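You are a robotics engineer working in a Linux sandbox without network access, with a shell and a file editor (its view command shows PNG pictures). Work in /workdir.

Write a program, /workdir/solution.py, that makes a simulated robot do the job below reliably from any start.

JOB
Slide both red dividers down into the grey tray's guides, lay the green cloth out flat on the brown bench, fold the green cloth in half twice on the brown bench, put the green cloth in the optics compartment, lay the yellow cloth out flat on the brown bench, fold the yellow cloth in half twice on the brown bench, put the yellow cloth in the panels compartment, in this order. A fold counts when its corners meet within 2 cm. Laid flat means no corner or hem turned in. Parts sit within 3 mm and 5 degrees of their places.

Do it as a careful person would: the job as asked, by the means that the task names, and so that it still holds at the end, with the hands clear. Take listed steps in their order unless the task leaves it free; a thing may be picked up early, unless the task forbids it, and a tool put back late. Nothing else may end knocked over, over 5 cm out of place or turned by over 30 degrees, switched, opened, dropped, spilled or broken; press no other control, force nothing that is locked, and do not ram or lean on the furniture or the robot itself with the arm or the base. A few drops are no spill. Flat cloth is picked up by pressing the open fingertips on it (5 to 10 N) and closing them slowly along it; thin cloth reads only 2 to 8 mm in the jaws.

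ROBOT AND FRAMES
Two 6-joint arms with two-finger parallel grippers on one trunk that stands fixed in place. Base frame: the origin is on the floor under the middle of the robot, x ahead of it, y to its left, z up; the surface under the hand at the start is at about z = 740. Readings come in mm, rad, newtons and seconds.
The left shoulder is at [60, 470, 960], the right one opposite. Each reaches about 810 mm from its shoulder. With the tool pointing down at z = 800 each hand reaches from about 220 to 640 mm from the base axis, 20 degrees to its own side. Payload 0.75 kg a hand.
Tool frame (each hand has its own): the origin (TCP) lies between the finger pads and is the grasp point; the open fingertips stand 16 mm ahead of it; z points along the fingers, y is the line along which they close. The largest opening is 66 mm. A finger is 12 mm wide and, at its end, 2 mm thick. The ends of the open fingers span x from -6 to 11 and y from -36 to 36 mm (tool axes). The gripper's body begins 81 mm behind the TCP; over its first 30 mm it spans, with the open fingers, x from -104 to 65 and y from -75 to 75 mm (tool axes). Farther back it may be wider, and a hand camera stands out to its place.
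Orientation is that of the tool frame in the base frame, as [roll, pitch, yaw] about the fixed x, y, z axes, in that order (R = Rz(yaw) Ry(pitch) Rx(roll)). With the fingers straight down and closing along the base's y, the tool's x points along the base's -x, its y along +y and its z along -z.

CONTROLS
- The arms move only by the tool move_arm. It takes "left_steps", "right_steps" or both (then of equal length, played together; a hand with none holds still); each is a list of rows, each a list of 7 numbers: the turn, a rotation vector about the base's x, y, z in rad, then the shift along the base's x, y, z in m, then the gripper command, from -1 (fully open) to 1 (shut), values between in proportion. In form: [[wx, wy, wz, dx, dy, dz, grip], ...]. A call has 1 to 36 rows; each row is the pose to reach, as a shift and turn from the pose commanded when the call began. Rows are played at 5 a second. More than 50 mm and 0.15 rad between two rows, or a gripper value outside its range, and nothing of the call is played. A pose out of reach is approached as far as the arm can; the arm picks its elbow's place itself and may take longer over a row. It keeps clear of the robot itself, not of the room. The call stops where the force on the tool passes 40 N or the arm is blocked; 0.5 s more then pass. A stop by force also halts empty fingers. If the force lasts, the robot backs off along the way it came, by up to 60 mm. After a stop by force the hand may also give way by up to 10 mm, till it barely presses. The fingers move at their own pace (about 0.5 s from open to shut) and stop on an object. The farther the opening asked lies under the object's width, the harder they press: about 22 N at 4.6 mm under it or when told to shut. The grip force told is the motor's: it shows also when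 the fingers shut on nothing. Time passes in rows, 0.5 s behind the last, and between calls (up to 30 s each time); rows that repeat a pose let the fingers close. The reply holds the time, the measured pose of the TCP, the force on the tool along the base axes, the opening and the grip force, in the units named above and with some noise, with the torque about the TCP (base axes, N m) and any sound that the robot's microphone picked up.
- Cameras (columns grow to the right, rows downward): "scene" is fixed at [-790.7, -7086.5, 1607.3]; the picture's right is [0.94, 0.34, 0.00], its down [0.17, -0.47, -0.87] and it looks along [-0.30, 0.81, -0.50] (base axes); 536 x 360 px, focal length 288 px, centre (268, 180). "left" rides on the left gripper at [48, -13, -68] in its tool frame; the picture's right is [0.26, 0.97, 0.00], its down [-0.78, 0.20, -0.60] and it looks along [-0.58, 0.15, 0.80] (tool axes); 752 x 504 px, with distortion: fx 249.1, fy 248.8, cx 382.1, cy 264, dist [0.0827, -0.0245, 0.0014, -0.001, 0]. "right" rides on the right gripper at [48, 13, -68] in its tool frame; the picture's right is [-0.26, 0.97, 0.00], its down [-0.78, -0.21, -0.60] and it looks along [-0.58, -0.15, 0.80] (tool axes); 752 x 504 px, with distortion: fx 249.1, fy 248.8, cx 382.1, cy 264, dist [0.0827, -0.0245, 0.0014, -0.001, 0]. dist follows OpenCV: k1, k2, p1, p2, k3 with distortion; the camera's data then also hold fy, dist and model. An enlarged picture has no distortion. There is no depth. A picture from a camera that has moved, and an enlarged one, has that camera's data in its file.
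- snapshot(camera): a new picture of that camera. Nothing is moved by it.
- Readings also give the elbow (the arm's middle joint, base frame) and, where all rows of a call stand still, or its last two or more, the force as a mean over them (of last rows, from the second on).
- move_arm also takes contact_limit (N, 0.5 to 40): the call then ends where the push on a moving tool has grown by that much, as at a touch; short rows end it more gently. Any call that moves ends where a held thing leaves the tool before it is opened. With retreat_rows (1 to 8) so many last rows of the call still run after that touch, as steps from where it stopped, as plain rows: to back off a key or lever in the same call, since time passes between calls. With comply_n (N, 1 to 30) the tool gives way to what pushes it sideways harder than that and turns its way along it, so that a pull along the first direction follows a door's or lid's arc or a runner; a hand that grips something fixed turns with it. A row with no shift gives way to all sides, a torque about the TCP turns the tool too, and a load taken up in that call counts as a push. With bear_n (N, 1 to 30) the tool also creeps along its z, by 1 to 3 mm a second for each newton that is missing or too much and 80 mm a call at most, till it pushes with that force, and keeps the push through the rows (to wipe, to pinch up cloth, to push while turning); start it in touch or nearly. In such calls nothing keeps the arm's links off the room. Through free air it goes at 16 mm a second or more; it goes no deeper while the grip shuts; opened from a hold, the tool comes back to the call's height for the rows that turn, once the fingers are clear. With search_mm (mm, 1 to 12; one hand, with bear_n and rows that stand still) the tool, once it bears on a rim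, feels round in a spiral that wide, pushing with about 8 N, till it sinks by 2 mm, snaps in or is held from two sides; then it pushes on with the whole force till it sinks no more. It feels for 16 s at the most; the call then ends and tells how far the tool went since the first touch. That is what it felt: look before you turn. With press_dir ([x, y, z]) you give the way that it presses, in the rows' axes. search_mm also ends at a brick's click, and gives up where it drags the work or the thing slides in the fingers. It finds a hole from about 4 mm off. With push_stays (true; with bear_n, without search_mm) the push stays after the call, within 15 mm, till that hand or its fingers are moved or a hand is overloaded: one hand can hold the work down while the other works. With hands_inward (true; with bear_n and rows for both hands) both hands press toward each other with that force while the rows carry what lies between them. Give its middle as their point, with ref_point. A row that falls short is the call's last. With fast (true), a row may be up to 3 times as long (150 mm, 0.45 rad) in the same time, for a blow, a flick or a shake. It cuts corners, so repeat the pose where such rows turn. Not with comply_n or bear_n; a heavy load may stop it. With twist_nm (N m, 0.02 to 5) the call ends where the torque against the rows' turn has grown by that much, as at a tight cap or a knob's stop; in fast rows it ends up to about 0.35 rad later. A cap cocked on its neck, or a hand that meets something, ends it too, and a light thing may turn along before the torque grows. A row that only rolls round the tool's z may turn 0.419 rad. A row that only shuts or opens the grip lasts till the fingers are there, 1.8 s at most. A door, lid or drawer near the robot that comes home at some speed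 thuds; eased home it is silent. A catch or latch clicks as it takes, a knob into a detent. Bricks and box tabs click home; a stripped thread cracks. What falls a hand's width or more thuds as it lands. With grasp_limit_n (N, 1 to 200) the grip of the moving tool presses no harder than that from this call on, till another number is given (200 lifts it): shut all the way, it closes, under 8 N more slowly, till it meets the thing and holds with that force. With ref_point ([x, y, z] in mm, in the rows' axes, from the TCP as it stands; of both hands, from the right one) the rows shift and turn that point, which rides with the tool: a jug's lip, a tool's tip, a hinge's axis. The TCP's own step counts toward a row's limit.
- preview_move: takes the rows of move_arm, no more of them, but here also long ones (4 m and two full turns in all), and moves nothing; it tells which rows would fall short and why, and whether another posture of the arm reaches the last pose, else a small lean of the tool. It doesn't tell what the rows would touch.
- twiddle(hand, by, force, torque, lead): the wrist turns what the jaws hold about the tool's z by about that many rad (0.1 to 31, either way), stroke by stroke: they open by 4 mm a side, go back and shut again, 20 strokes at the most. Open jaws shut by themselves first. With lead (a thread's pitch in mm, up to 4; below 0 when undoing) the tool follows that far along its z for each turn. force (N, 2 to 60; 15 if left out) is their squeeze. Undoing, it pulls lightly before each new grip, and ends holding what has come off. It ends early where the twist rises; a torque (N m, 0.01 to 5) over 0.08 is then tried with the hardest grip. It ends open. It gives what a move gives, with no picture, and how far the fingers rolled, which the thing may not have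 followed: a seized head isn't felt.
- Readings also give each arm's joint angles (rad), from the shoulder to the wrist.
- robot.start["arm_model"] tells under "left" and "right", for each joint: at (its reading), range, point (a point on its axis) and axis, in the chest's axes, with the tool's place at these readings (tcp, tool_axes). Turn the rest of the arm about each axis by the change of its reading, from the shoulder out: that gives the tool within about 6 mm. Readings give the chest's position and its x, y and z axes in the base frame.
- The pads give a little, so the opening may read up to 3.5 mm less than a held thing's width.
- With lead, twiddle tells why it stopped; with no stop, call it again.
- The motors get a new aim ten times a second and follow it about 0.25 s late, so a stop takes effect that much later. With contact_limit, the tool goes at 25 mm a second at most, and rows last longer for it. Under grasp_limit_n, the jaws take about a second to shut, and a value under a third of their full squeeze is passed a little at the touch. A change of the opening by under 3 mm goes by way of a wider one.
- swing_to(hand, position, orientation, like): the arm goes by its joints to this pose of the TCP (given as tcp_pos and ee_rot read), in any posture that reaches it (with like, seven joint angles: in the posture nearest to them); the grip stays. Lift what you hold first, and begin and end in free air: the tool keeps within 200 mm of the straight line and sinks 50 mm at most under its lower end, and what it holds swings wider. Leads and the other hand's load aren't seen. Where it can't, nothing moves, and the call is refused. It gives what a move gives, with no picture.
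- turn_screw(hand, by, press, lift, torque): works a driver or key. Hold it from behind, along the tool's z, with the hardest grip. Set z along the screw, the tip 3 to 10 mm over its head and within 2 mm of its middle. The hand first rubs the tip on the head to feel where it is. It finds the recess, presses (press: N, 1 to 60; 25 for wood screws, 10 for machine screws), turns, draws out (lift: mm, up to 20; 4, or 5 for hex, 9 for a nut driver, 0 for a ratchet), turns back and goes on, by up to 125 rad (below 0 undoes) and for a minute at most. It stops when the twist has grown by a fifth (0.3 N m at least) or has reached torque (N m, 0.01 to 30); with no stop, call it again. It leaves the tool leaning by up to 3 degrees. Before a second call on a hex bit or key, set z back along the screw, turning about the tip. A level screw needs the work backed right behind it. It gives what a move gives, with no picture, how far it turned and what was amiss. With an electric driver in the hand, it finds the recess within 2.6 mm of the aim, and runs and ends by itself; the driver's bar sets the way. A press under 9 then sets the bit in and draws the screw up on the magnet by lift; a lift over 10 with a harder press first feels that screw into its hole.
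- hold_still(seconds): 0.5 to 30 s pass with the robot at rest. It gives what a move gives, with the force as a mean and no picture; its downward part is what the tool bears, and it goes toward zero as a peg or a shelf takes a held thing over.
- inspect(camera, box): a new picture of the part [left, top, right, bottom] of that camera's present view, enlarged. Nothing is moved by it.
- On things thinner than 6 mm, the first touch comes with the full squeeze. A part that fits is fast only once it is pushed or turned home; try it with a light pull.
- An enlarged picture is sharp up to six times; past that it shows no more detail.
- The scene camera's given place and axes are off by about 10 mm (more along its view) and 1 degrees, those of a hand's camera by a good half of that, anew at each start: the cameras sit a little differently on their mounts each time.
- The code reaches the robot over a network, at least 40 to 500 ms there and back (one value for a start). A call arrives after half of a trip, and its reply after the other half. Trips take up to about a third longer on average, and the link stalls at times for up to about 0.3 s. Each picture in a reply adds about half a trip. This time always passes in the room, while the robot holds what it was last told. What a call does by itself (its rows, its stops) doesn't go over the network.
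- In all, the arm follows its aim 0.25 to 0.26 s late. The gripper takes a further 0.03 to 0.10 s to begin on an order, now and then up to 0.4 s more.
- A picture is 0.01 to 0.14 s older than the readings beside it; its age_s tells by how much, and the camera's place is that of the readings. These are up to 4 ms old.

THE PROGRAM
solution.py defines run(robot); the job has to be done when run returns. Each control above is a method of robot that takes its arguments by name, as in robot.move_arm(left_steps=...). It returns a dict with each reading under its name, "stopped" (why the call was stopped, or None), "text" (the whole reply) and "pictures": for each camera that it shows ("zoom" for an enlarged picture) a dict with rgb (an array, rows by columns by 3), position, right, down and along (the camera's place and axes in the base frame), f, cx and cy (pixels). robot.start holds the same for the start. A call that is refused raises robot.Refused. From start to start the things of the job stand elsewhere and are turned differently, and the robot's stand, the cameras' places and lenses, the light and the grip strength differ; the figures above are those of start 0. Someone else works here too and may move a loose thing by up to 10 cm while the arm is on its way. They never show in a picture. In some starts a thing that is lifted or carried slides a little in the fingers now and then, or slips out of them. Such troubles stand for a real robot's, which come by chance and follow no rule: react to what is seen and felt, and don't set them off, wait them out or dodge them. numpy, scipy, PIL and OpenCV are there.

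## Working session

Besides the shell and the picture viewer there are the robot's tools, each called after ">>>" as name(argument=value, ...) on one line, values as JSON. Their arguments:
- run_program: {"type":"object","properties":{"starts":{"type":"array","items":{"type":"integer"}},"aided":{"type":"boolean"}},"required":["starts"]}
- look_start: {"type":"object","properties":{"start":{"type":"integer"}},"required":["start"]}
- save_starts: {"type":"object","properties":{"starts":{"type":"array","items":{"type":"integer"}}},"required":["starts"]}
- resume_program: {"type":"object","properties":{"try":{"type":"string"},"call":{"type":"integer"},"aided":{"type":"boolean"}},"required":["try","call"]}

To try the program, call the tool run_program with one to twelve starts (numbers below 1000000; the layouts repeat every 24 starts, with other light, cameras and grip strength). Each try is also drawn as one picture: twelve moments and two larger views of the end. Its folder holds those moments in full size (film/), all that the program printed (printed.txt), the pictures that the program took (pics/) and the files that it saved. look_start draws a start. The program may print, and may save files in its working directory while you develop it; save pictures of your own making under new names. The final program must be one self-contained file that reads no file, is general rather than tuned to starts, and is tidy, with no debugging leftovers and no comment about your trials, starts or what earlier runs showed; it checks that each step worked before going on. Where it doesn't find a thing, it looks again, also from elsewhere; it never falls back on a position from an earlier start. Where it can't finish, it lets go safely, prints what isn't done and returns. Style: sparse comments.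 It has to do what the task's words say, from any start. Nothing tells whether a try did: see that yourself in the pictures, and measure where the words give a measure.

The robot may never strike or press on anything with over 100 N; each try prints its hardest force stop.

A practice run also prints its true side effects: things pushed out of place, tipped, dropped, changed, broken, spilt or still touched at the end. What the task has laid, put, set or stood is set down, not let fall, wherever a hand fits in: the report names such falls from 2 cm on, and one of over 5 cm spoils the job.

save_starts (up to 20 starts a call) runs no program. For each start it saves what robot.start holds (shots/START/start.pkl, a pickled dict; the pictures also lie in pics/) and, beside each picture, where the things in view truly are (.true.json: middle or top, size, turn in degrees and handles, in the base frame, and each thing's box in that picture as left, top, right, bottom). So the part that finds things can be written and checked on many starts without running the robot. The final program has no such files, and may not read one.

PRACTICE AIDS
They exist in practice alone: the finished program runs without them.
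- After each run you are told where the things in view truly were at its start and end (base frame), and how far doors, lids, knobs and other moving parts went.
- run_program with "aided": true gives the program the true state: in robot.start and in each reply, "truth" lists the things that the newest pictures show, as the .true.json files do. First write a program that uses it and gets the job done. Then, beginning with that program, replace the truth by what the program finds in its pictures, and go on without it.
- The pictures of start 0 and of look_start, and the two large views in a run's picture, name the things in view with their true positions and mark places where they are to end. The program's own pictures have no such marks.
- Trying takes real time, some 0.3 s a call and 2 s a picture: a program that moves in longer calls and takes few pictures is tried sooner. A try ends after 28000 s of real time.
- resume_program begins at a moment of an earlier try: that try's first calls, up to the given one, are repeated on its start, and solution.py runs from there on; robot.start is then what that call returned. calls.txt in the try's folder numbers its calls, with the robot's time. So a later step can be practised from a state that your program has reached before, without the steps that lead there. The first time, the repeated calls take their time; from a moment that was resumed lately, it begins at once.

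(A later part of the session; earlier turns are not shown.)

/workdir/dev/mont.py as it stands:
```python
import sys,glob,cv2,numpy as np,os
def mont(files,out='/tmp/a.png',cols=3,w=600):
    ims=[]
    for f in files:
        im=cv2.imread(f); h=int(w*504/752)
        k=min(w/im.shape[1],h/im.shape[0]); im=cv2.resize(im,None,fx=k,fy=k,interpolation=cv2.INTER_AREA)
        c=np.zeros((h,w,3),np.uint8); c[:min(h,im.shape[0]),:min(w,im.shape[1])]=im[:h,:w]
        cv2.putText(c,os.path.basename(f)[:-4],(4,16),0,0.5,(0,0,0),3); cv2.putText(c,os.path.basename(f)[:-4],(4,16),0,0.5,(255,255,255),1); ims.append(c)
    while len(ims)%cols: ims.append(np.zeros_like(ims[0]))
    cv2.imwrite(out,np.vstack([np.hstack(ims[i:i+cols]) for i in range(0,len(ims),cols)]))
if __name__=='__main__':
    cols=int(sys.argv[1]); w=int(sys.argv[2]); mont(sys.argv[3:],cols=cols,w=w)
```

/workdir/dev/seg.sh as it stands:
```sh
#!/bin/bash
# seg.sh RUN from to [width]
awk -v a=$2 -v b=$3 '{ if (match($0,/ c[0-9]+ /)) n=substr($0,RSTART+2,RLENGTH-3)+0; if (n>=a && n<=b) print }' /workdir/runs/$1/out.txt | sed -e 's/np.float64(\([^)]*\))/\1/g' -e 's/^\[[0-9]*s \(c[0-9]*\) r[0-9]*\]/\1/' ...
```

```bash
cd /workdir && for r in runs/064_* runs/090_*; do echo "== $r"; awk '/labels/{exit} {print}' $r/out.txt | grep -E "scene|tray|entered|FAIL" | tr -s ' ' | sed -e 's/np.float64(\([^)]*\))/\1/g' -e 's/^\[[0-9]*s \(c[0-9]*\) r[0-9]*\]/\1/' | cut -c1-150; done | head -150
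```

```text
== runs/064_start0
c27 scene [633.32 50.32 725. ] [600.68 349.55 15. ] -1.57 [ 526.4 -260.29 757. ] 0.0 px 0.1 0.88
c36 tray [ 526.26 -260.98 757. ] 0.03 [92 5 34] 1.0 0.76 [([527.0, -260.0, 757.0], -90.0)]
c39 entered [[ 89.03 -0.65 16.08]
c50 tray [ 523.78 -259.75 757. ] 2.34 [50 29] 0.59 11.27 [([527.0, -260.0, 757.0], -90.0)]
c52 tray [ 523.85 -259.9 757. ] 2.46 [51 28] 0.63 0.63 [([527.0, -260.0, 757.0], -90.0)]
c54 entered [[ 89.8 -0.69 13.91]
c61 tray [ 526.35 -260.62 757. ] 0.05 [145 41 44 26 44 26 150 39] 1.0 11.24 [([527.0, -260.0, 757.0], -90.0)]
c61 in tray {1: array([[ 89.4 , -1.23, -0.76],
== runs/064_start1
c27 scene [ 586.73 -102.23 725. ] [600.46 349.36 15. ] 1.57 [ 478.77 -412.49 757. ] -0.0 px 0.07 0.86
c36 tray [ 478.21 -412.77 757. ] -0.03 [91 4 35] 1.0 0.75 [([477.0, -410.0, 757.0], -90.0)]
c38 entered [[ 89.95 0.04 13.51]
c49 tray [ 478.21 -413.55 757. ] -0.15 [55] 0.68 1.2 [([476.0, -410.0, 757.0], -90.0)]
c52 entered [[ 87.87 1.5 13.1 ]
c59 tray [ 478.03 -412.23 757. ] -0.25 [ 45 25 113 41 126 41 48 24] 1.0 1.69 [([476.0, -410.0, 757.0], -90.0)]
c59 in tray {1: array([[ 89.5 , -0.9 , -0.5 ],
c67 tray [ 478.51 -412.14 757. ] -0.16 [121 41 47 24 46 24 122 41] 1.0 0.74 [([476.0, -410.0, 757.0], -90.0)]
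c67 in tray {1: array([[ 89.89, -1.5 , -1.06],
== runs/064_start12
c27 scene [587.16 4.04 725. ] [600.15 349.3 15. ] -1.57 [ 480.88 -307.17 757. ] 0.0 px 0.07 0.88
c36 tray [ 480.03 -303.43 757. ] 1.2 [39 2 2 47] 0.54 7.45 [([477.0, -310.0, 757.0], -90.0)]
c39 entered [[ 86.2 -2.52 12.18]
c65 tray [ 480.49 -307.15 757. ] 0.29 [137 1 32] 1.0 7.17 [([477.0, -310.0, 757.0], -90.0)]
c69 entered [[ 89.34 -0.76 15.62]
c76 tray [ 481.42 -307. 757. ] 0.3 [140 49 38 25 37 25 143 50] 1.0 0.95 [([477.0, -310.0, 757.0], -90.0)]
c76 in tray {1: array([[ 89.89, -1.44, -0.4 ],
== runs/064_start2
c27 scene [596.26 98.45 725. ] [600.01 349.13 15. ] 1.57 [ 488.17 -211.55 757. ] -0.0 px 0.1 0.94
c36 tray [ 488.21 -211.4 757. ] -0.18 [134 3 38] 1.0 0.37 [([477.0, -210.0, 757.0], -90.0)]
c39 entered [[ 89.63 0. 15.87]
c65 tray [ 486.51 -211.17 757. ] -0.2 [132 1 31] 1.0 1.77 [([476.0, -210.0, 757.0], -90.0)]
c68 entered [[ 89.14 -0.6 13.31]
c75 tray [ 487.08 -211.15 757. ] -0.17 [140 50 39 25 42 25 145 49] 1.0 0.64 [([476.0, -210.0, 757.0], -90.0)]
c75 in tray {1: array([[ 89.86, -2.25, -0.75],
== runs/064_start3
c27 scene [582.02 -3.88 725. ] [599.35 349.05 15. ] 1.57 [ 473.14 -313.16 757. ] -0.0 px 0.09 0.91
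c36 tray [ 472.69 -313.37 757. ] -0.2 [119 3 40] 1.0 0.5 [([477.0, -310.0, 757.0], -90.0)]
c39 entered [[ 89.22 -0.43 13.02]
c50 tray [ 471.35 -313.29 757. ] -0.25 [132 2 27] 1.0 1.44 [([476.0, -310.0, 757.0], -90.0)]
c53 entered [[ 90.03 -0.45 13.93]
c60 tray [ 471.81 -313.15 757. ] -0.24 [130 47 42 25 42 24 134 47] 1.0 0.51 [([476.0, -310.0, 757.0], -90.0)]
c60 in tray {1: array([[ 89.43, -2.21, -1.05],
== runs/064_start9
c27 scene [630.32 -42.4 725. ] [599.98 349.57 15. ] -1.56 [ 525.66 -354.14 757. ] 0.01 px 0.1 0.97
c36 tray [ 526.44 -353.65 757. ] 0.52 [92 5 37] 1.0 1.06 [([527.0, -360.0, 757.0], -90.0)]
c40 entered [[ 89.14 2.27 16.55]
c51 tray [ 527.14 -353.9 757. ] 0.12 [20 49 16] 0.53 2.11 [([526.0, -360.0, 757.0], -90.0)]
c54 entered [[ 91.8 -5.23 25.79]
c57 tray [ 527.85 -354.03 757. ] 0.0 [13 50 14] 0.5 1.06 [([527.0, -360.0, 757.0], -90.0)]
c60 entered [[ 89.5 -4.35 26.23]
c63 tray [ 528.21 -354.37 757. ] -0.13 [51 48 15] 0.5 1.01 [([527.0, -360.0, 757.0], -90.0)]
c66 entered [[ 92.1 -4.56 30.48]
c69 tray [ 523.52 -354.64 757. ] -0.38 [54 5 16 17] 0.51 5.23 [([527.0, -360.0, 757.0], -90.0)]
c72 entered [[ 89.26 -0.92 14.59]
c79 tray [ 526.54 -353.5 757. ] 0.26 [ 44 24 126 50 137 50 47 22] 1.0 5.32 [([528.0, -360.0, 757.0], -90.0)]
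c79 in tray {1: array([[ 88.89, -1.48, -0.87],
== runs/090_start0
c27 scene [633.09 50.52 725. ] [600.58 349.43 15. ] -1.57 [ 526.22 -260.04 757. ] 0.0 px 0.1 0.88
c36 tray [ 526.85 -260.4 757. ] 0.02 [88 5 35] 1.0 0.83 [([527.0, -260.0, 757.0], -90.0)]
c40 entered [[ 89.62 0.12 14.69]
c51 tray [ 525.37 -259.31 757. ] 2.39 [61 30] 0.57 10.86 [([527.0, -260.0, 757.0], -90.0)]
c53 tray [ 524.91 -259. 757. ] 2.96 [53 27] 0.54 2.72 [([527.0, -260.0, 757.0], -90.0)]
c55 entered [[ 90.04 0.29 13.54]
c62 tray [ 526.4 -260.28 757. ] 0.12 [146 40 43 28 45 26 151 39] 1.0 12.83 [([527.0, -260.0, 757.0], -90.0)]
c62 in tray {1: array([[ 89.03, -1.93, -1.01],
== runs/090_start11
c27 scene [ 586.73 -197.02 725. ] [600.27 349.5 15. ] -1.56 [ 480.87 -507.77 757. ] 0.01 px 0.08 0.88
c36 tray [ 480.01 -508.6 757. ] 0.32 [117 9 43] 1.0 1.42 [([477.0, -510.0, 757.0], -90.0)]
c39 entered [[ 88.31 0.01 14.01]
c50 tray [ 480. -507.51 757. ] 0.45 [ 10 123] 1.0 1.56 [([477.0, -510.0, 757.0], -90.0)]
c53 entered [[ 90.05 -0.27 11.94]
c60 tray [ 480.18 -508.15 757. ] 0.42 [ 40 26 148 57 147 58 39 27] 1.0 0.79 [([477.0, -510.0, 757.0], -90.0)]
c60 in tray {1: array([[ 89.26, -2.11, -1.15],
== runs/090_start2
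c27 scene [596.24 98.66 725. ] [600.15 349.19 15. ] 1.57 [ 488.1 -211.54 757. ] -0.0 px 0.1 0.94
c36 tray [ 488.25 -211.12 757. ] -0.16 [120 3 40] 1.0 0.57 [([477.0, -210.0, 757.0], -90.0)]
c40 entered [[ 93.09 -1.95 21.34]
c43 tray [ 487.84 -210.95 757. ] -0.16 [119 3 41] 1.0 0.45 [([477.0, -210.0, 757.0], -90.0)]
c46 entered [[ 92.47 -0.27 18.51]
c72 tray [ 487.73 -211.3 757. ] -0.15 [138 1 30] 1.0 0.4 [([477.0, -210.0, 757.0], -90.0)]
c75 entered [[ 90.24 0.47 13.93]
c82 tray [ 488.19 -211.11 757. ] -0.13 [141 50 39 24 42 25 139 48] 1.0 0.57 [([477.0, -210.0, 757.0], -90.0)]
c82 in tray {-1: array([[ 89.92, 1.05, -0.7 ],
c90 tray [ 488.57 -210.8 757. ] -0.19 [126 5 35] 1.0 0.73 [([477.0, -210.0, 757.0], -90.0)]
c94 entered [[ 90.09 -0.21 19.56]
c101 tray [ 488.42 -211.17 757. ] -0.1 [143 50 41 24 41 25 144 50] 0.99 0.74 [([477.0, -210.0, 757.0], -90.0)]
c101 in tray {1: array([[ 89.84, -2.17, -0.78],
== runs/090_start4
c27 scene [586.53 0.66 725. ] [600.17 349.23 15. ] 1.57 [ 478.88 -310.09 757. ] 0.0 px 0.07 0.93
c36 tray [ 478.52 -310.04 757. ] 0.04 [93 4 34] 0.99 0.43 [([477.0, -310.0, 757.0], -90.0)]
c39 entered [[ 90.4 0.49 13.4 ]
c50 tray [ 478.71 -309.85 757. ] 0.02 [ 2 85 6] 0.84 0.34 [([477.0, -310.0, 757.0], -90.0)]
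c54 entered [[ 94.09 -4.36 22.9 ]
c57 tray [ 474.84 -310.33 757. ] 0.01 [ 4 91 5] 0.9 3.93 [([477.0, -310.0, 757.0], -90.0)]
c59 entered [[ 90.42 -3.75 20.28]
c66 tray [ 479.11 -309.77 757. ] -0.03 [ 39 22 119 42 137 41 41 22] 1.0 4.39 [([477.0, -310.0, 757.0], -90.0)]
c66 in tray {1: array([[ 89.95, -2.22, -0.43],
c73 tray [ 479.19 -309.9 757. ] -0.03 [132 42 34 21 40 23 122 42] 1.0 0.16 [([477.0, -310.0, 757.0], -90.0)]
c73 in tray {1: array([[ 89.95, -2.21, -0.77],
c81 tray [ 479.26 -309.94 757. ] -0.02 [132 42 33 22 44 22 120 41] 1.0 0.12 [([477.0, -310.0, 757.0], -90.0)]
c81 in tray {1: array([[ 89.94, -2.12, -0.73],
c89 tray [ 479.72 -309.78 757. ] 0.07 [128 42 33 22 42 23 120 41] 1.0 0.77 [([477.0, -310.0, 757.0], -90.0)]
c89 in tray {1: array([[ 89.94, -2.2 , -0.59],
c89 FAIL no divider can be taken
c102 tray [ 479.24 -309.92 757. ] -0.03 [45 34 48 22 49 22 2 40 49 16 40 29 1 12 4 55 33 21 8] 0.79 0.82 [([477.0, -310.0, 757.0], -90.0)]
c106 tray [ 479.27 -309.82 757. ] -0.03 [141 41 34 22 44 22 124 40] 1.0 0.1 [([477.0, -310.0, 757.0], -90.0)]
c106 in tray {1: array([[ 89.99, -2.04, -0.43],
== runs/090_start5
c27 scene [641.13 -50.85 725. ] [600.3 349.42 15. ] 1.57 [ 532.99 -361.02 757. ] -0.0 px 0.09 0.92
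c36 tray [ 532.54 -361.27 757. ] -0.07 [109 3 36] 1.0 0.79 [([527.0, -360.0, 757.0], -90.0)]
c39 entered [[ 89.2 -0.6 15.98]
c65 tray [ 531.47 -361.3 757. ] -0.13 [99 3 25] 1.0 1.22 [([526.0, -360.0, 757.0], -90.0)]
c68 entered [[ 89.5 0.25 13.22]
c75 tray [ 530.74 -361.1 757. ] -0.26 [136 44 46 24 45 25 133 44] 1.0 1.13 [([525.0, -360.0, 757.0], -90.0)]
c75 in tray {1: array([[ 89.12, -1.41, -1.2 ],
== runs/090_start7
c27 scene [ 579.37 -102.11 725. ] [600.47 349.4 15. ] -1.57 [ 471.86 -413.47 757. ] 0.0 px 0.09 0.91
c36 tray [ 471.45 -413.56 757. ] 0.07 [92 4 37] 1.0 0.48 [([477.0, -410.0, 757.0], -90.0)]
c39 entered [[ 89.4 0.2 12.57]
c50 tray [ 469.37 -413.84 757. ] 0.05 [84 27] 1.0 2.13 [([477.0, -410.0, 757.0], -90.0)]
c54 entered [[ 89.3 0.1 15.15]
c61 tray [ 470.17 -414.27 757. ] -0.28 [135 48 48 25 48 26 140 43] 1.0 2.11 [([475.0, -410.0, 757.0], -90.0)]
c61 in tray {1: array([[ 89.17, -0.75, -1.56],
c69 tray [ 469.71 -414.08 757. ] -0.11 [133 48 47 24 47 25 135 48] 1.0 1.09 [([475.0, -410.0, 757.0], -90.0)]
c69 in tray {1: array([[ 89.3 , -1.14, -1.22],
```

```bash
cd /workdir && ls runs/090_start11 | grep -v "^d_" | head -20; cat runs/090_start11/printed.txt | head; ls runs/090_start11/film
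```

```text
calls.txt
film
film.png
out.txt
pics
printed.txt
rec.pkl
solution.py
state.pkl
00_0s.png
01_33s.png
02_82s.png
03_126s.png
04_200s.png
05_284s.png
06_439s.png
07_607s.png
08_751s.png
09_884s.png
10_1095s.png
11_1235s.png
```

```bash
cd /workdir && dev/seg.sh 064_start9 36 74 200 | grep -vE "fit_held" | tr -s ' '; dev/seg.sh 090_start4 46 60 200 | grep -vE "fit_held" | tr -s ' '
```

```text
c36 held [-42.83 0.26 -0.23] world [ 549.13 -354.42 823.16] [ 0.31 -0.3 90.33] [([551.0,-361.0,824.0],90.0,1),([601.0,-64.0,762.0],173.0,0)]
c36 tray [ 526.44 -353.65 757. ] 0.52 [92 5 37] 1.0 1.06 [([527.0,-360.0,757.0],-90.0)]
c39 over [-0.67 0.29 -0.77]
c40 entered [[ 89.14 2.27 16.55]
 [-89.86 1.42 16.36]] [-3. 0. -0.4]
c45 refit [-0.33 1.53 0.06] [ 1.42 1.35 -0.43] [25 18 5 85 14 30] 1.0
c47 grasp right 11.2 [ 1.69 -0.74 -2.08] [0.46 0.05] [57.84 -0. 0. ]
c49 held [-53.45 -0.22 20.42] world [595.21 -60.81 813.01] [ -0.21 -6.94 175.02] [([547.0,-360.0,766.0],90.0,0),([598.0,-68.0,813.0],174.0,4)]
c51 held [-53.24 -0.22 20.04] world [ 505.89 -351.16 825.96] [-0.63 -0.26 90.61] [([547.0,-360.0,766.0],90.0,0),([507.0,-356.0,826.0],90.0,0)]
c51 tray [ 527.14 -353.9 757. ] 0.12 [20 49 16] 0.53 2.11 [([526.0,-360.0,757.0],-90.0)]
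c53 over [-0.42 0.64 -0.35]
c54 entered [[ 91.8 -5.23 25.79]
 [-87.19 -7.13 25.48]] [-4.9 -2.2 12.3]
c57 held [-49.34 -0.21 27.14] world [ 506.98 -352.9 811.61] [ 6.62 -7.68 90.09] [([547.0,-360.0,766.0],90.0,0),([508.0,-358.0,812.0],90.0,8)]
c57 tray [ 527.85 -354.03 757. ] 0.0 [13 50 14] 0.5 1.06 [([527.0,-360.0,757.0],-90.0)]
c59 over [ 0.05 0.14 -0.47]
c60 entered [[ 89.5 -4.35 26.23]
 [-89.5 -4.84 26.86]] [-4.8 -3. 11.2]
c63 held [-43.9 -0.12 34.24] world [ 504.8 -352.11 809.8 ] [ 7.69 -7.74 89.95] [([547.0,-360.0,766.0],90.0,0),([507.0,-357.0,809.0],90.0,10)]
c63 tray [ 528.21 -354.37 757. ] -0.13 [51 48 15] 0.5 1.01 [([527.0,-360.0,757.0],-90.0)]
c65 over [-0.71 0.88 -0.69]
c66 entered [[ 92.1 -4.56 30.48]
 [-86.87 -7.06 33.14]] [-8.1 -2.4 18.1]
c69 held [-44.08 -0.09 34. ] world [ 504.65 -354.2 817.68] [ 0.53 0.71 89.85] [([547.0,-360.0,766.0],90.0,0),([506.0,-360.0,817.0],89.0,1)]
c69 tray [ 523.52 -354.64 757. ] -0.38 [54 5 16 17] 0.51 5.23 [([527.0,-360.0,757.0],-90.0)]
c71 over [-0.65 -0.03 1.5 ]
c72 entered [[ 89.26 -0.92 14.59]
 [-89.73 -2.25 15.94]] [-2.4 -3.2 0.2]
c46 grasp right 11.2 [ 2.69 -3.14 -5.13] [0.21 0.14] [41.29 -0. -0. ]
c48 held [-38.31 -0.02 -0.97] world [533.23 -49.56 820.18] [ -3.32 -14.86 159.24] [([498.0,-309.0,766.0],90.0,0),([531.0,-50.0,820.0],160.0,11)]
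c50 held [-38.24 -0.01 -1.6 ] world [ 457.52 -311.36 822.95] [ 0.18 0.34 89.71] [([498.0,-309.0,766.0],90.0,0),([455.0,-311.0,822.0],90.0,0)]
c50 tray [ 478.71 -309.85 757. ] 0.02 [ 2 85 6] 0.84 0.34 [([477.0,-310.0,757.0],-90.0)]
c53 over [ 0.43 -1.62 -0.03]
c54 entered [[ 94.09 -4.36 22.9 ]
 [-84.9 -5.62 21.75]] [-4.2 -1.4 11.5]
c57 held [-37.36 -0.12 5.93] world [ 458.54 -310.05 811.01] [ 7.02 -7.84 89.76] [([498.0,-309.0,766.0],90.0,0),([457.0,-310.0,812.0],90.0,10)]
c57 tray [ 474.84 -310.33 757. ] 0.01 [ 4 91 5] 0.9 3.93 [([477.0,-310.0,757.0],-90.0)]
c58 over [ 0.55 -0.01 1.04]
c59 entered [[ 90.42 -3.75 20.28]
 [-88.58 -4.42 20.62]] [-2.7 -3.4 6.7]
```

```bash
cd /workdir && for r in $(ls -d runs/09[0-7]_* runs/08[5-9]_*); do grep -hE "folded\?|RES F1|RES F2 max|RES undone [12]|RES stow|^.*\] RES .*F[12]" $r/out.txt | sed -e 's/np.float64(\([^)]*\))/\1/g' -e 's/^\[[0-9]*s \(c[0-9]*\) r[0-9]*\]/\1/' -e 's/, /,/g' | tr -s ' ' | cut -c1-170 | sed "s/^/${r:5} /"; done | head -100
```

```text
085_start12 c20 RES stow max 127 pairs [10. 43.] open 0.25 top 36.0 [-4,-9]
085_start12 c20 folded? 2 [ 5. 1. -7. -6.] [1. 3. 3. 1.] 5.37
085_start12 c20 RES stow True max 127 pairs [10. 43.] open 0.25 top 36.0 04:58:44
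087_start1 c22 folded? 1 [ 3. 12. 1. 0.] [9. 9. 6. 3.] 3.53
087_start1 c22 RES F1 True L[-1,11,4] R[1,12,8]
087_start1 c43 folded? 2 [ 2. -1. 3. -2.] [4. 5. 4. 3.] 2.25
087_start1 c43 RES F1 True L[-1,11,4] R[1,12,8] F2 True max 24 pairs [ 2. 10.] open 0.27 top 22.0
087_start1 c58 RES stow max 12 pairs [3. 6.] open 0.24 top 37.0 [3,-6]
087_start1 c58 folded? 2 [ 10. 16. -15. -20.] [ 2. 11. 6. 7.] 15.03
087_start1 c58 RES F1 True L[-1,11,4] R[1,12,8] F2 True max 24 pairs [ 2. 10.] open 0.27 top 22.0 stow False max 12 pairs [3. 6.] open 0.24 top 37.0 05:08:53
088_start3 c40 folded? 1 [ 2. 8. 0. -3.] [6. 7. 5. 2.] 3.15
088_start3 c40 RES dt 18 z [1,13,8,1] open 0.99 top 13.0 Q dt 4 z [1,11,8,1] open 0.99 top 11.0 F1 True L[0,4,1] R[3,13,5]
088_start3 c62 folded? 2 [ 5. -1. 2. -3.] [3. 6. 4. 2.] 3.1
088_start3 c62 RES dt 18 z [1,13,8,1] open 0.99 top 13.0 Q dt 4 z [1,11,8,1] open 0.99 top 11.0 F1 True L[0,4,1] R[3,13,5] F2 True max 16 pairs [4. 5.] open 0.27 top 21.0
088_start3 c82 RES stow max 10 pairs [4. 5.] open 0.26 top 38.0 [21,9]
088_start3 c82 folded? 2 [13. 3. -7. 3.] [12. 4. 2. 1.] 6.34
088_start3 c82 RES dt 18 z [1,13,8,1] open 0.99 top 13.0 Q dt 4 z [1,11,8,1] open 0.99 top 11.0 F1 True L[0,4,1] R[3,13,5] F2 True max 16 pairs [4. 5.] open 0.27 top 21.0 stow False
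088_start3 c82 RES dt 18 z [1,13,8,1] open 0.99 top 13.0 Q dt 4 z [1,11,8,1] open 0.99 top 11.0 F1 True L[0,4,1] R[3,13,5] F2 True max 16 pairs [4. 5.] open 0.27 top 21.0 stow False
089_start1 c35 folded? 1 [ 3. 1. -7. -2.] [4. 4. 4. 4.] 5.0
089_start1 c35 RES F1 L[6,-1,6] R[6,5,8]
089_start1 c55 RES F2 raw max 157 pairs [10. 15.] open 0.35 top 25.0
089_start1 c63 RES undone 2 max 158 pairs [ 8. 12.] open 0.35 top 25.0 L[12,-1,1] R[70,127,13]
089_start1 c160 folded? 1 [0. 4. 0. 1.] [11. 5. 5. 10.] 1.64
089_start1 c160 RES F1 L[-2,-6,1] R[0,-3,1]
089_start1 c179 RES F2 raw max 12 pairs [4. 4.] open 0.26 top 20.0
089_start1 c187 folded? 2 [-1. 4. 3. -2.] [3. 4. 2. 3.] 1.98
089_start1 c187 RES F2 max 10 pairs [3. 4.] open 0.26 top 19.0
089_start1 c206 RES stow max 20 pairs [ 7. 10.] open 0.22 top 36.0 [10,6]
089_start1 c206 folded? 2 [ 9. -25. -4. -0.] [18. 5. 3. 3.] 4.59
090_start11 c488 folded? 1 [ 1. 4. -1. -1.] [2. 5. 6. 2.] 4.17
090_start11 c488 RES F1 L[9,5,3] R[-2,-5,0]
090_start11 c507 RES F2 raw max 17 pairs [6. 7.] open 0.27 top 20.0
090_start11 c515 folded? 2 [-0. 0. 4. -5.] [6. 8. 3. 1.] 3.15
090_start11 c515 RES F2 max 16 pairs [5. 7.] open 0.27 top 19.0
090_start11 c536 RES stow max 13 pairs [5. 9.] open 0.24 top 36.0 [-1,-9]
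090_start11 c536 folded? 2 [ 10. 13. -21. -17.] [ 4. 11. 3. 4.] 17.86
090_start11 c642 folded? 1 [-1. 5. 0. 2.] [2. 4. 3. 7.] 4.23
090_start11 c642 RES F1 L[1,2,2] R[1,4,7]
090_start11 c662 RES F2 raw max 23 pairs [ 3. 16.] open 0.26 top 20.0
090_start11 c670 folded? 2 [ 1. 3. 6. -6.] [5. 5. 2. 1.] 2.31
090_start11 c670 RES F2 max 22 pairs [ 4. 15.] open 0.26 top 20.0
090_start11 c689 RES stow max 23 pairs [2. 8.] open 0.26 top 27.0 [13,-2]
090_start11 c689 folded? 2 [12. 4. -9. -2.] [10. 5. 2. 0.] 9.72
090_start2 c381 RES undone 1 max 374 pairs [259. 260.] open 0.99 top 11.0 L[261,-29,10] R[258,-30,4]
090_start2 c422 RES undone 1 max 373 pairs [251. 263.] open 0.99 top 12.0 L[262,-20,11] R[261,-34,2]
090_start2 c484 RES undone 1 max 364 pairs [255. 256.] open 0.98 top 16.0 L[261,-28,0] R[254,-26,15]
090_start4 c249 folded? 1 [ 1. -0. -1. 1.] [12. 5. 3. 2.] 1.45
090_start4 c249 RES F1 L[0,3,2] R[3,1,4]
090_start4 c267 RES F2 raw max 88 pairs [4. 8.] open 0.25 top 33.0
090_start4 c275 folded? 2 [ -0. -10. 14. -0.] [8. 7. 3. 7.] 2.2
090_start4 c275 RES F2 max 88 pairs [3. 7.] open 0.24 top 33.0
090_start4 c294 RES stow max 22 pairs [ 2. 13.] open 0.26 top 34.0 [13,5]
090_start4 c294 folded? 2 [11. 8. 1. -3.] [3. 8. 1. 1.] 1.0
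090_start4 c402 folded? 1 [-11. 10. 5. -2.] [1. 7. 5. 5.] 5.82
090_start4 c402 RES F1 L[3,1,2] R[-4,9,1]
090_start4 c421 RES F2 raw max 89 pairs [3. 4.] open 0.26 top 25.0
090_start4 c429 folded? 2 [ 5. -5. -1. -1.] [13. 1. 3. 3.] 3.53
090_start4 c429 RES F2 max 92 pairs [3. 7.] open 0.26 top 23.0
090_start4 c450 RES stow max 93 pairs [4. 5.] open 0.26 top 25.0 [-12,-5]
090_start4 c450 folded? 2 [ 2. 0. -3. -0.] [1. 4. 3. 1.] 4.36
090_start5 c439 RES undone 1 max 368 pairs [250. 257.] open 0.98 top 16.0 L[250,-6,11] R[262,-6,0]
090_start7 c221 folded? 1 [-17. 8. -12. -0.] [0. 4. 6. 4.] 21.05
090_start7 c221 RES undone 1 max 269 pairs [3. 5.] open 0.46 top 25.0 L[0,-3,4] R[0,-3,0]
090_start7 c383 folded? 1 [-1. 7. -0. -0.] [9. 3. 4. 3.] 3.03
090_start7 c383 RES F1 L[2,-3,2] R[-1,-1,3]
090_start7 c400 RES F2 raw max 26 pairs [ 5. 11.] open 0.26 top 34.0
090_start7 c408 folded? 2 [-4. 12. 9. -6.] [8. 6. 3. 3.] 2.35
090_start7 c408 RES F2 max 24 pairs [4. 9.] open 0.27 top 32.0
090_start7 c429 RES stow max 26 pairs [5. 6.] open 0.26 top 36.0 [16,-1]
090_start7 c429 folded? 2 [ 3. 10. 2. -3.] [1. 4. 2. 2.] 2.66
090_start7 c536 folded? 1 [-1. 5. 0. 2.] [1. 4. 6. 2.] 3.98
090_start7 c536 RES F1 L[2,-8,7] R[2,-5,2]
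090_start7 c556 folded? 1 [-3. 2. 26. 3.] [ 3. 4. 4. 19.] 3.83
090_start7 c556 RES undone 2 max 261 pairs [39. 72.] open 0.53 top 31.0 L[-11,-37,6] R[52,48,11]
090_start7 c644 folded? 1 [-1. 4. -2. 1.] [3. 2. 4. 5.] 1.72
090_start7 c644 RES F1 L[0,-10,7] R[1,-6,1]
090_start7 c664 folded? 1 [-1. 0. 25. 3.] [ 4. 4. 4. 25.] 4.29
090_start7 c664 RES undone 2 max 262 pairs [46. 72.] open 0.53 top 29.0 L[-16,-43,4] R[54,47,3]
090_start7 c784 folded? 1 [ 1. 17. 1. -0.] [10. 5. 19. 3.] 1.73
090_start7 c784 RES undone 1 max 277 pairs [12. 28.] open 0.5 top 23.0 L[-2,11,3] R[-12,24,8]
091_start3 c30 folded? 1 [ 6. 9. -3. -7.] [ 3. 11. 8. 12.] 2.17
091_start3 c40 RES F1 True L[-19,-5,5] R[5,0,8] the hands would meet 07:07:29
092_start3 c23 RES F2 raw max 135 pairs [47. 51.] open 0.3 top 31.0
092_start3 c26 RES F2 False max 136 pairs [46. 48.] open 0.31 top 37.0 07:13:51
094_start3 c32 RES F2 raw max 152 pairs [45. 72.] open 0.32 top 40.0
094_start3 c35 RES F2 False max 152 pairs [47. 74.] open 0.33 top 36.0 07:19:05
095_start12 c22 folded? 1 [0. 7. 2. 2.] [10. 4. 6. 1.] 1.59
095_start12 c36 RES F1 True L[-1,-3,0] R[-1,7,1] the lower half has moved 07:31:18
096_start12 c24 RES F2 raw max 9 pairs [2. 4.] open 0.26 top 34.0
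096_start12 c28 folded? 2 [ 1. 6. 5. -7.] [16. 3. 5. 1.] 2.54
096_start12 c28 RES F2 False max 9 pairs [2. 4.] open 0.26 top 34.0 07:33:47
097_start12 c25 RES F2 raw max 10 pairs [3. 5.] open 0.27 top 34.0
097_start12 c29 folded? 2 [ 0. 10. 4. -7.] [10. 4. 7. 2.] 2.72
097_start12 c29 RES F2 True max 10 pairs [3. 5.] open 0.27 top 34.0 07:36:00
```

```bash
cd /workdir && python dev/mont.py 3 600 $(ls runs/097_start12/d_*close* runs/090_start11/d_*close* runs/090_start4/d_*close* runs/090_start7/d_*close*); ls runs/097_start12/d_*close* runs/090_start11/d_*close* runs/090_start4/d_*close* runs/090_start7/d_*close*
```

```text
runs/090_start11/d_0516_close.png
runs/090_start11/d_0671_close.png
runs/090_start4/d_0276_close.png
runs/090_start4/d_0430_close.png
runs/090_start7/d_0409_close.png
runs/097_start12/d_0029_close.png
```

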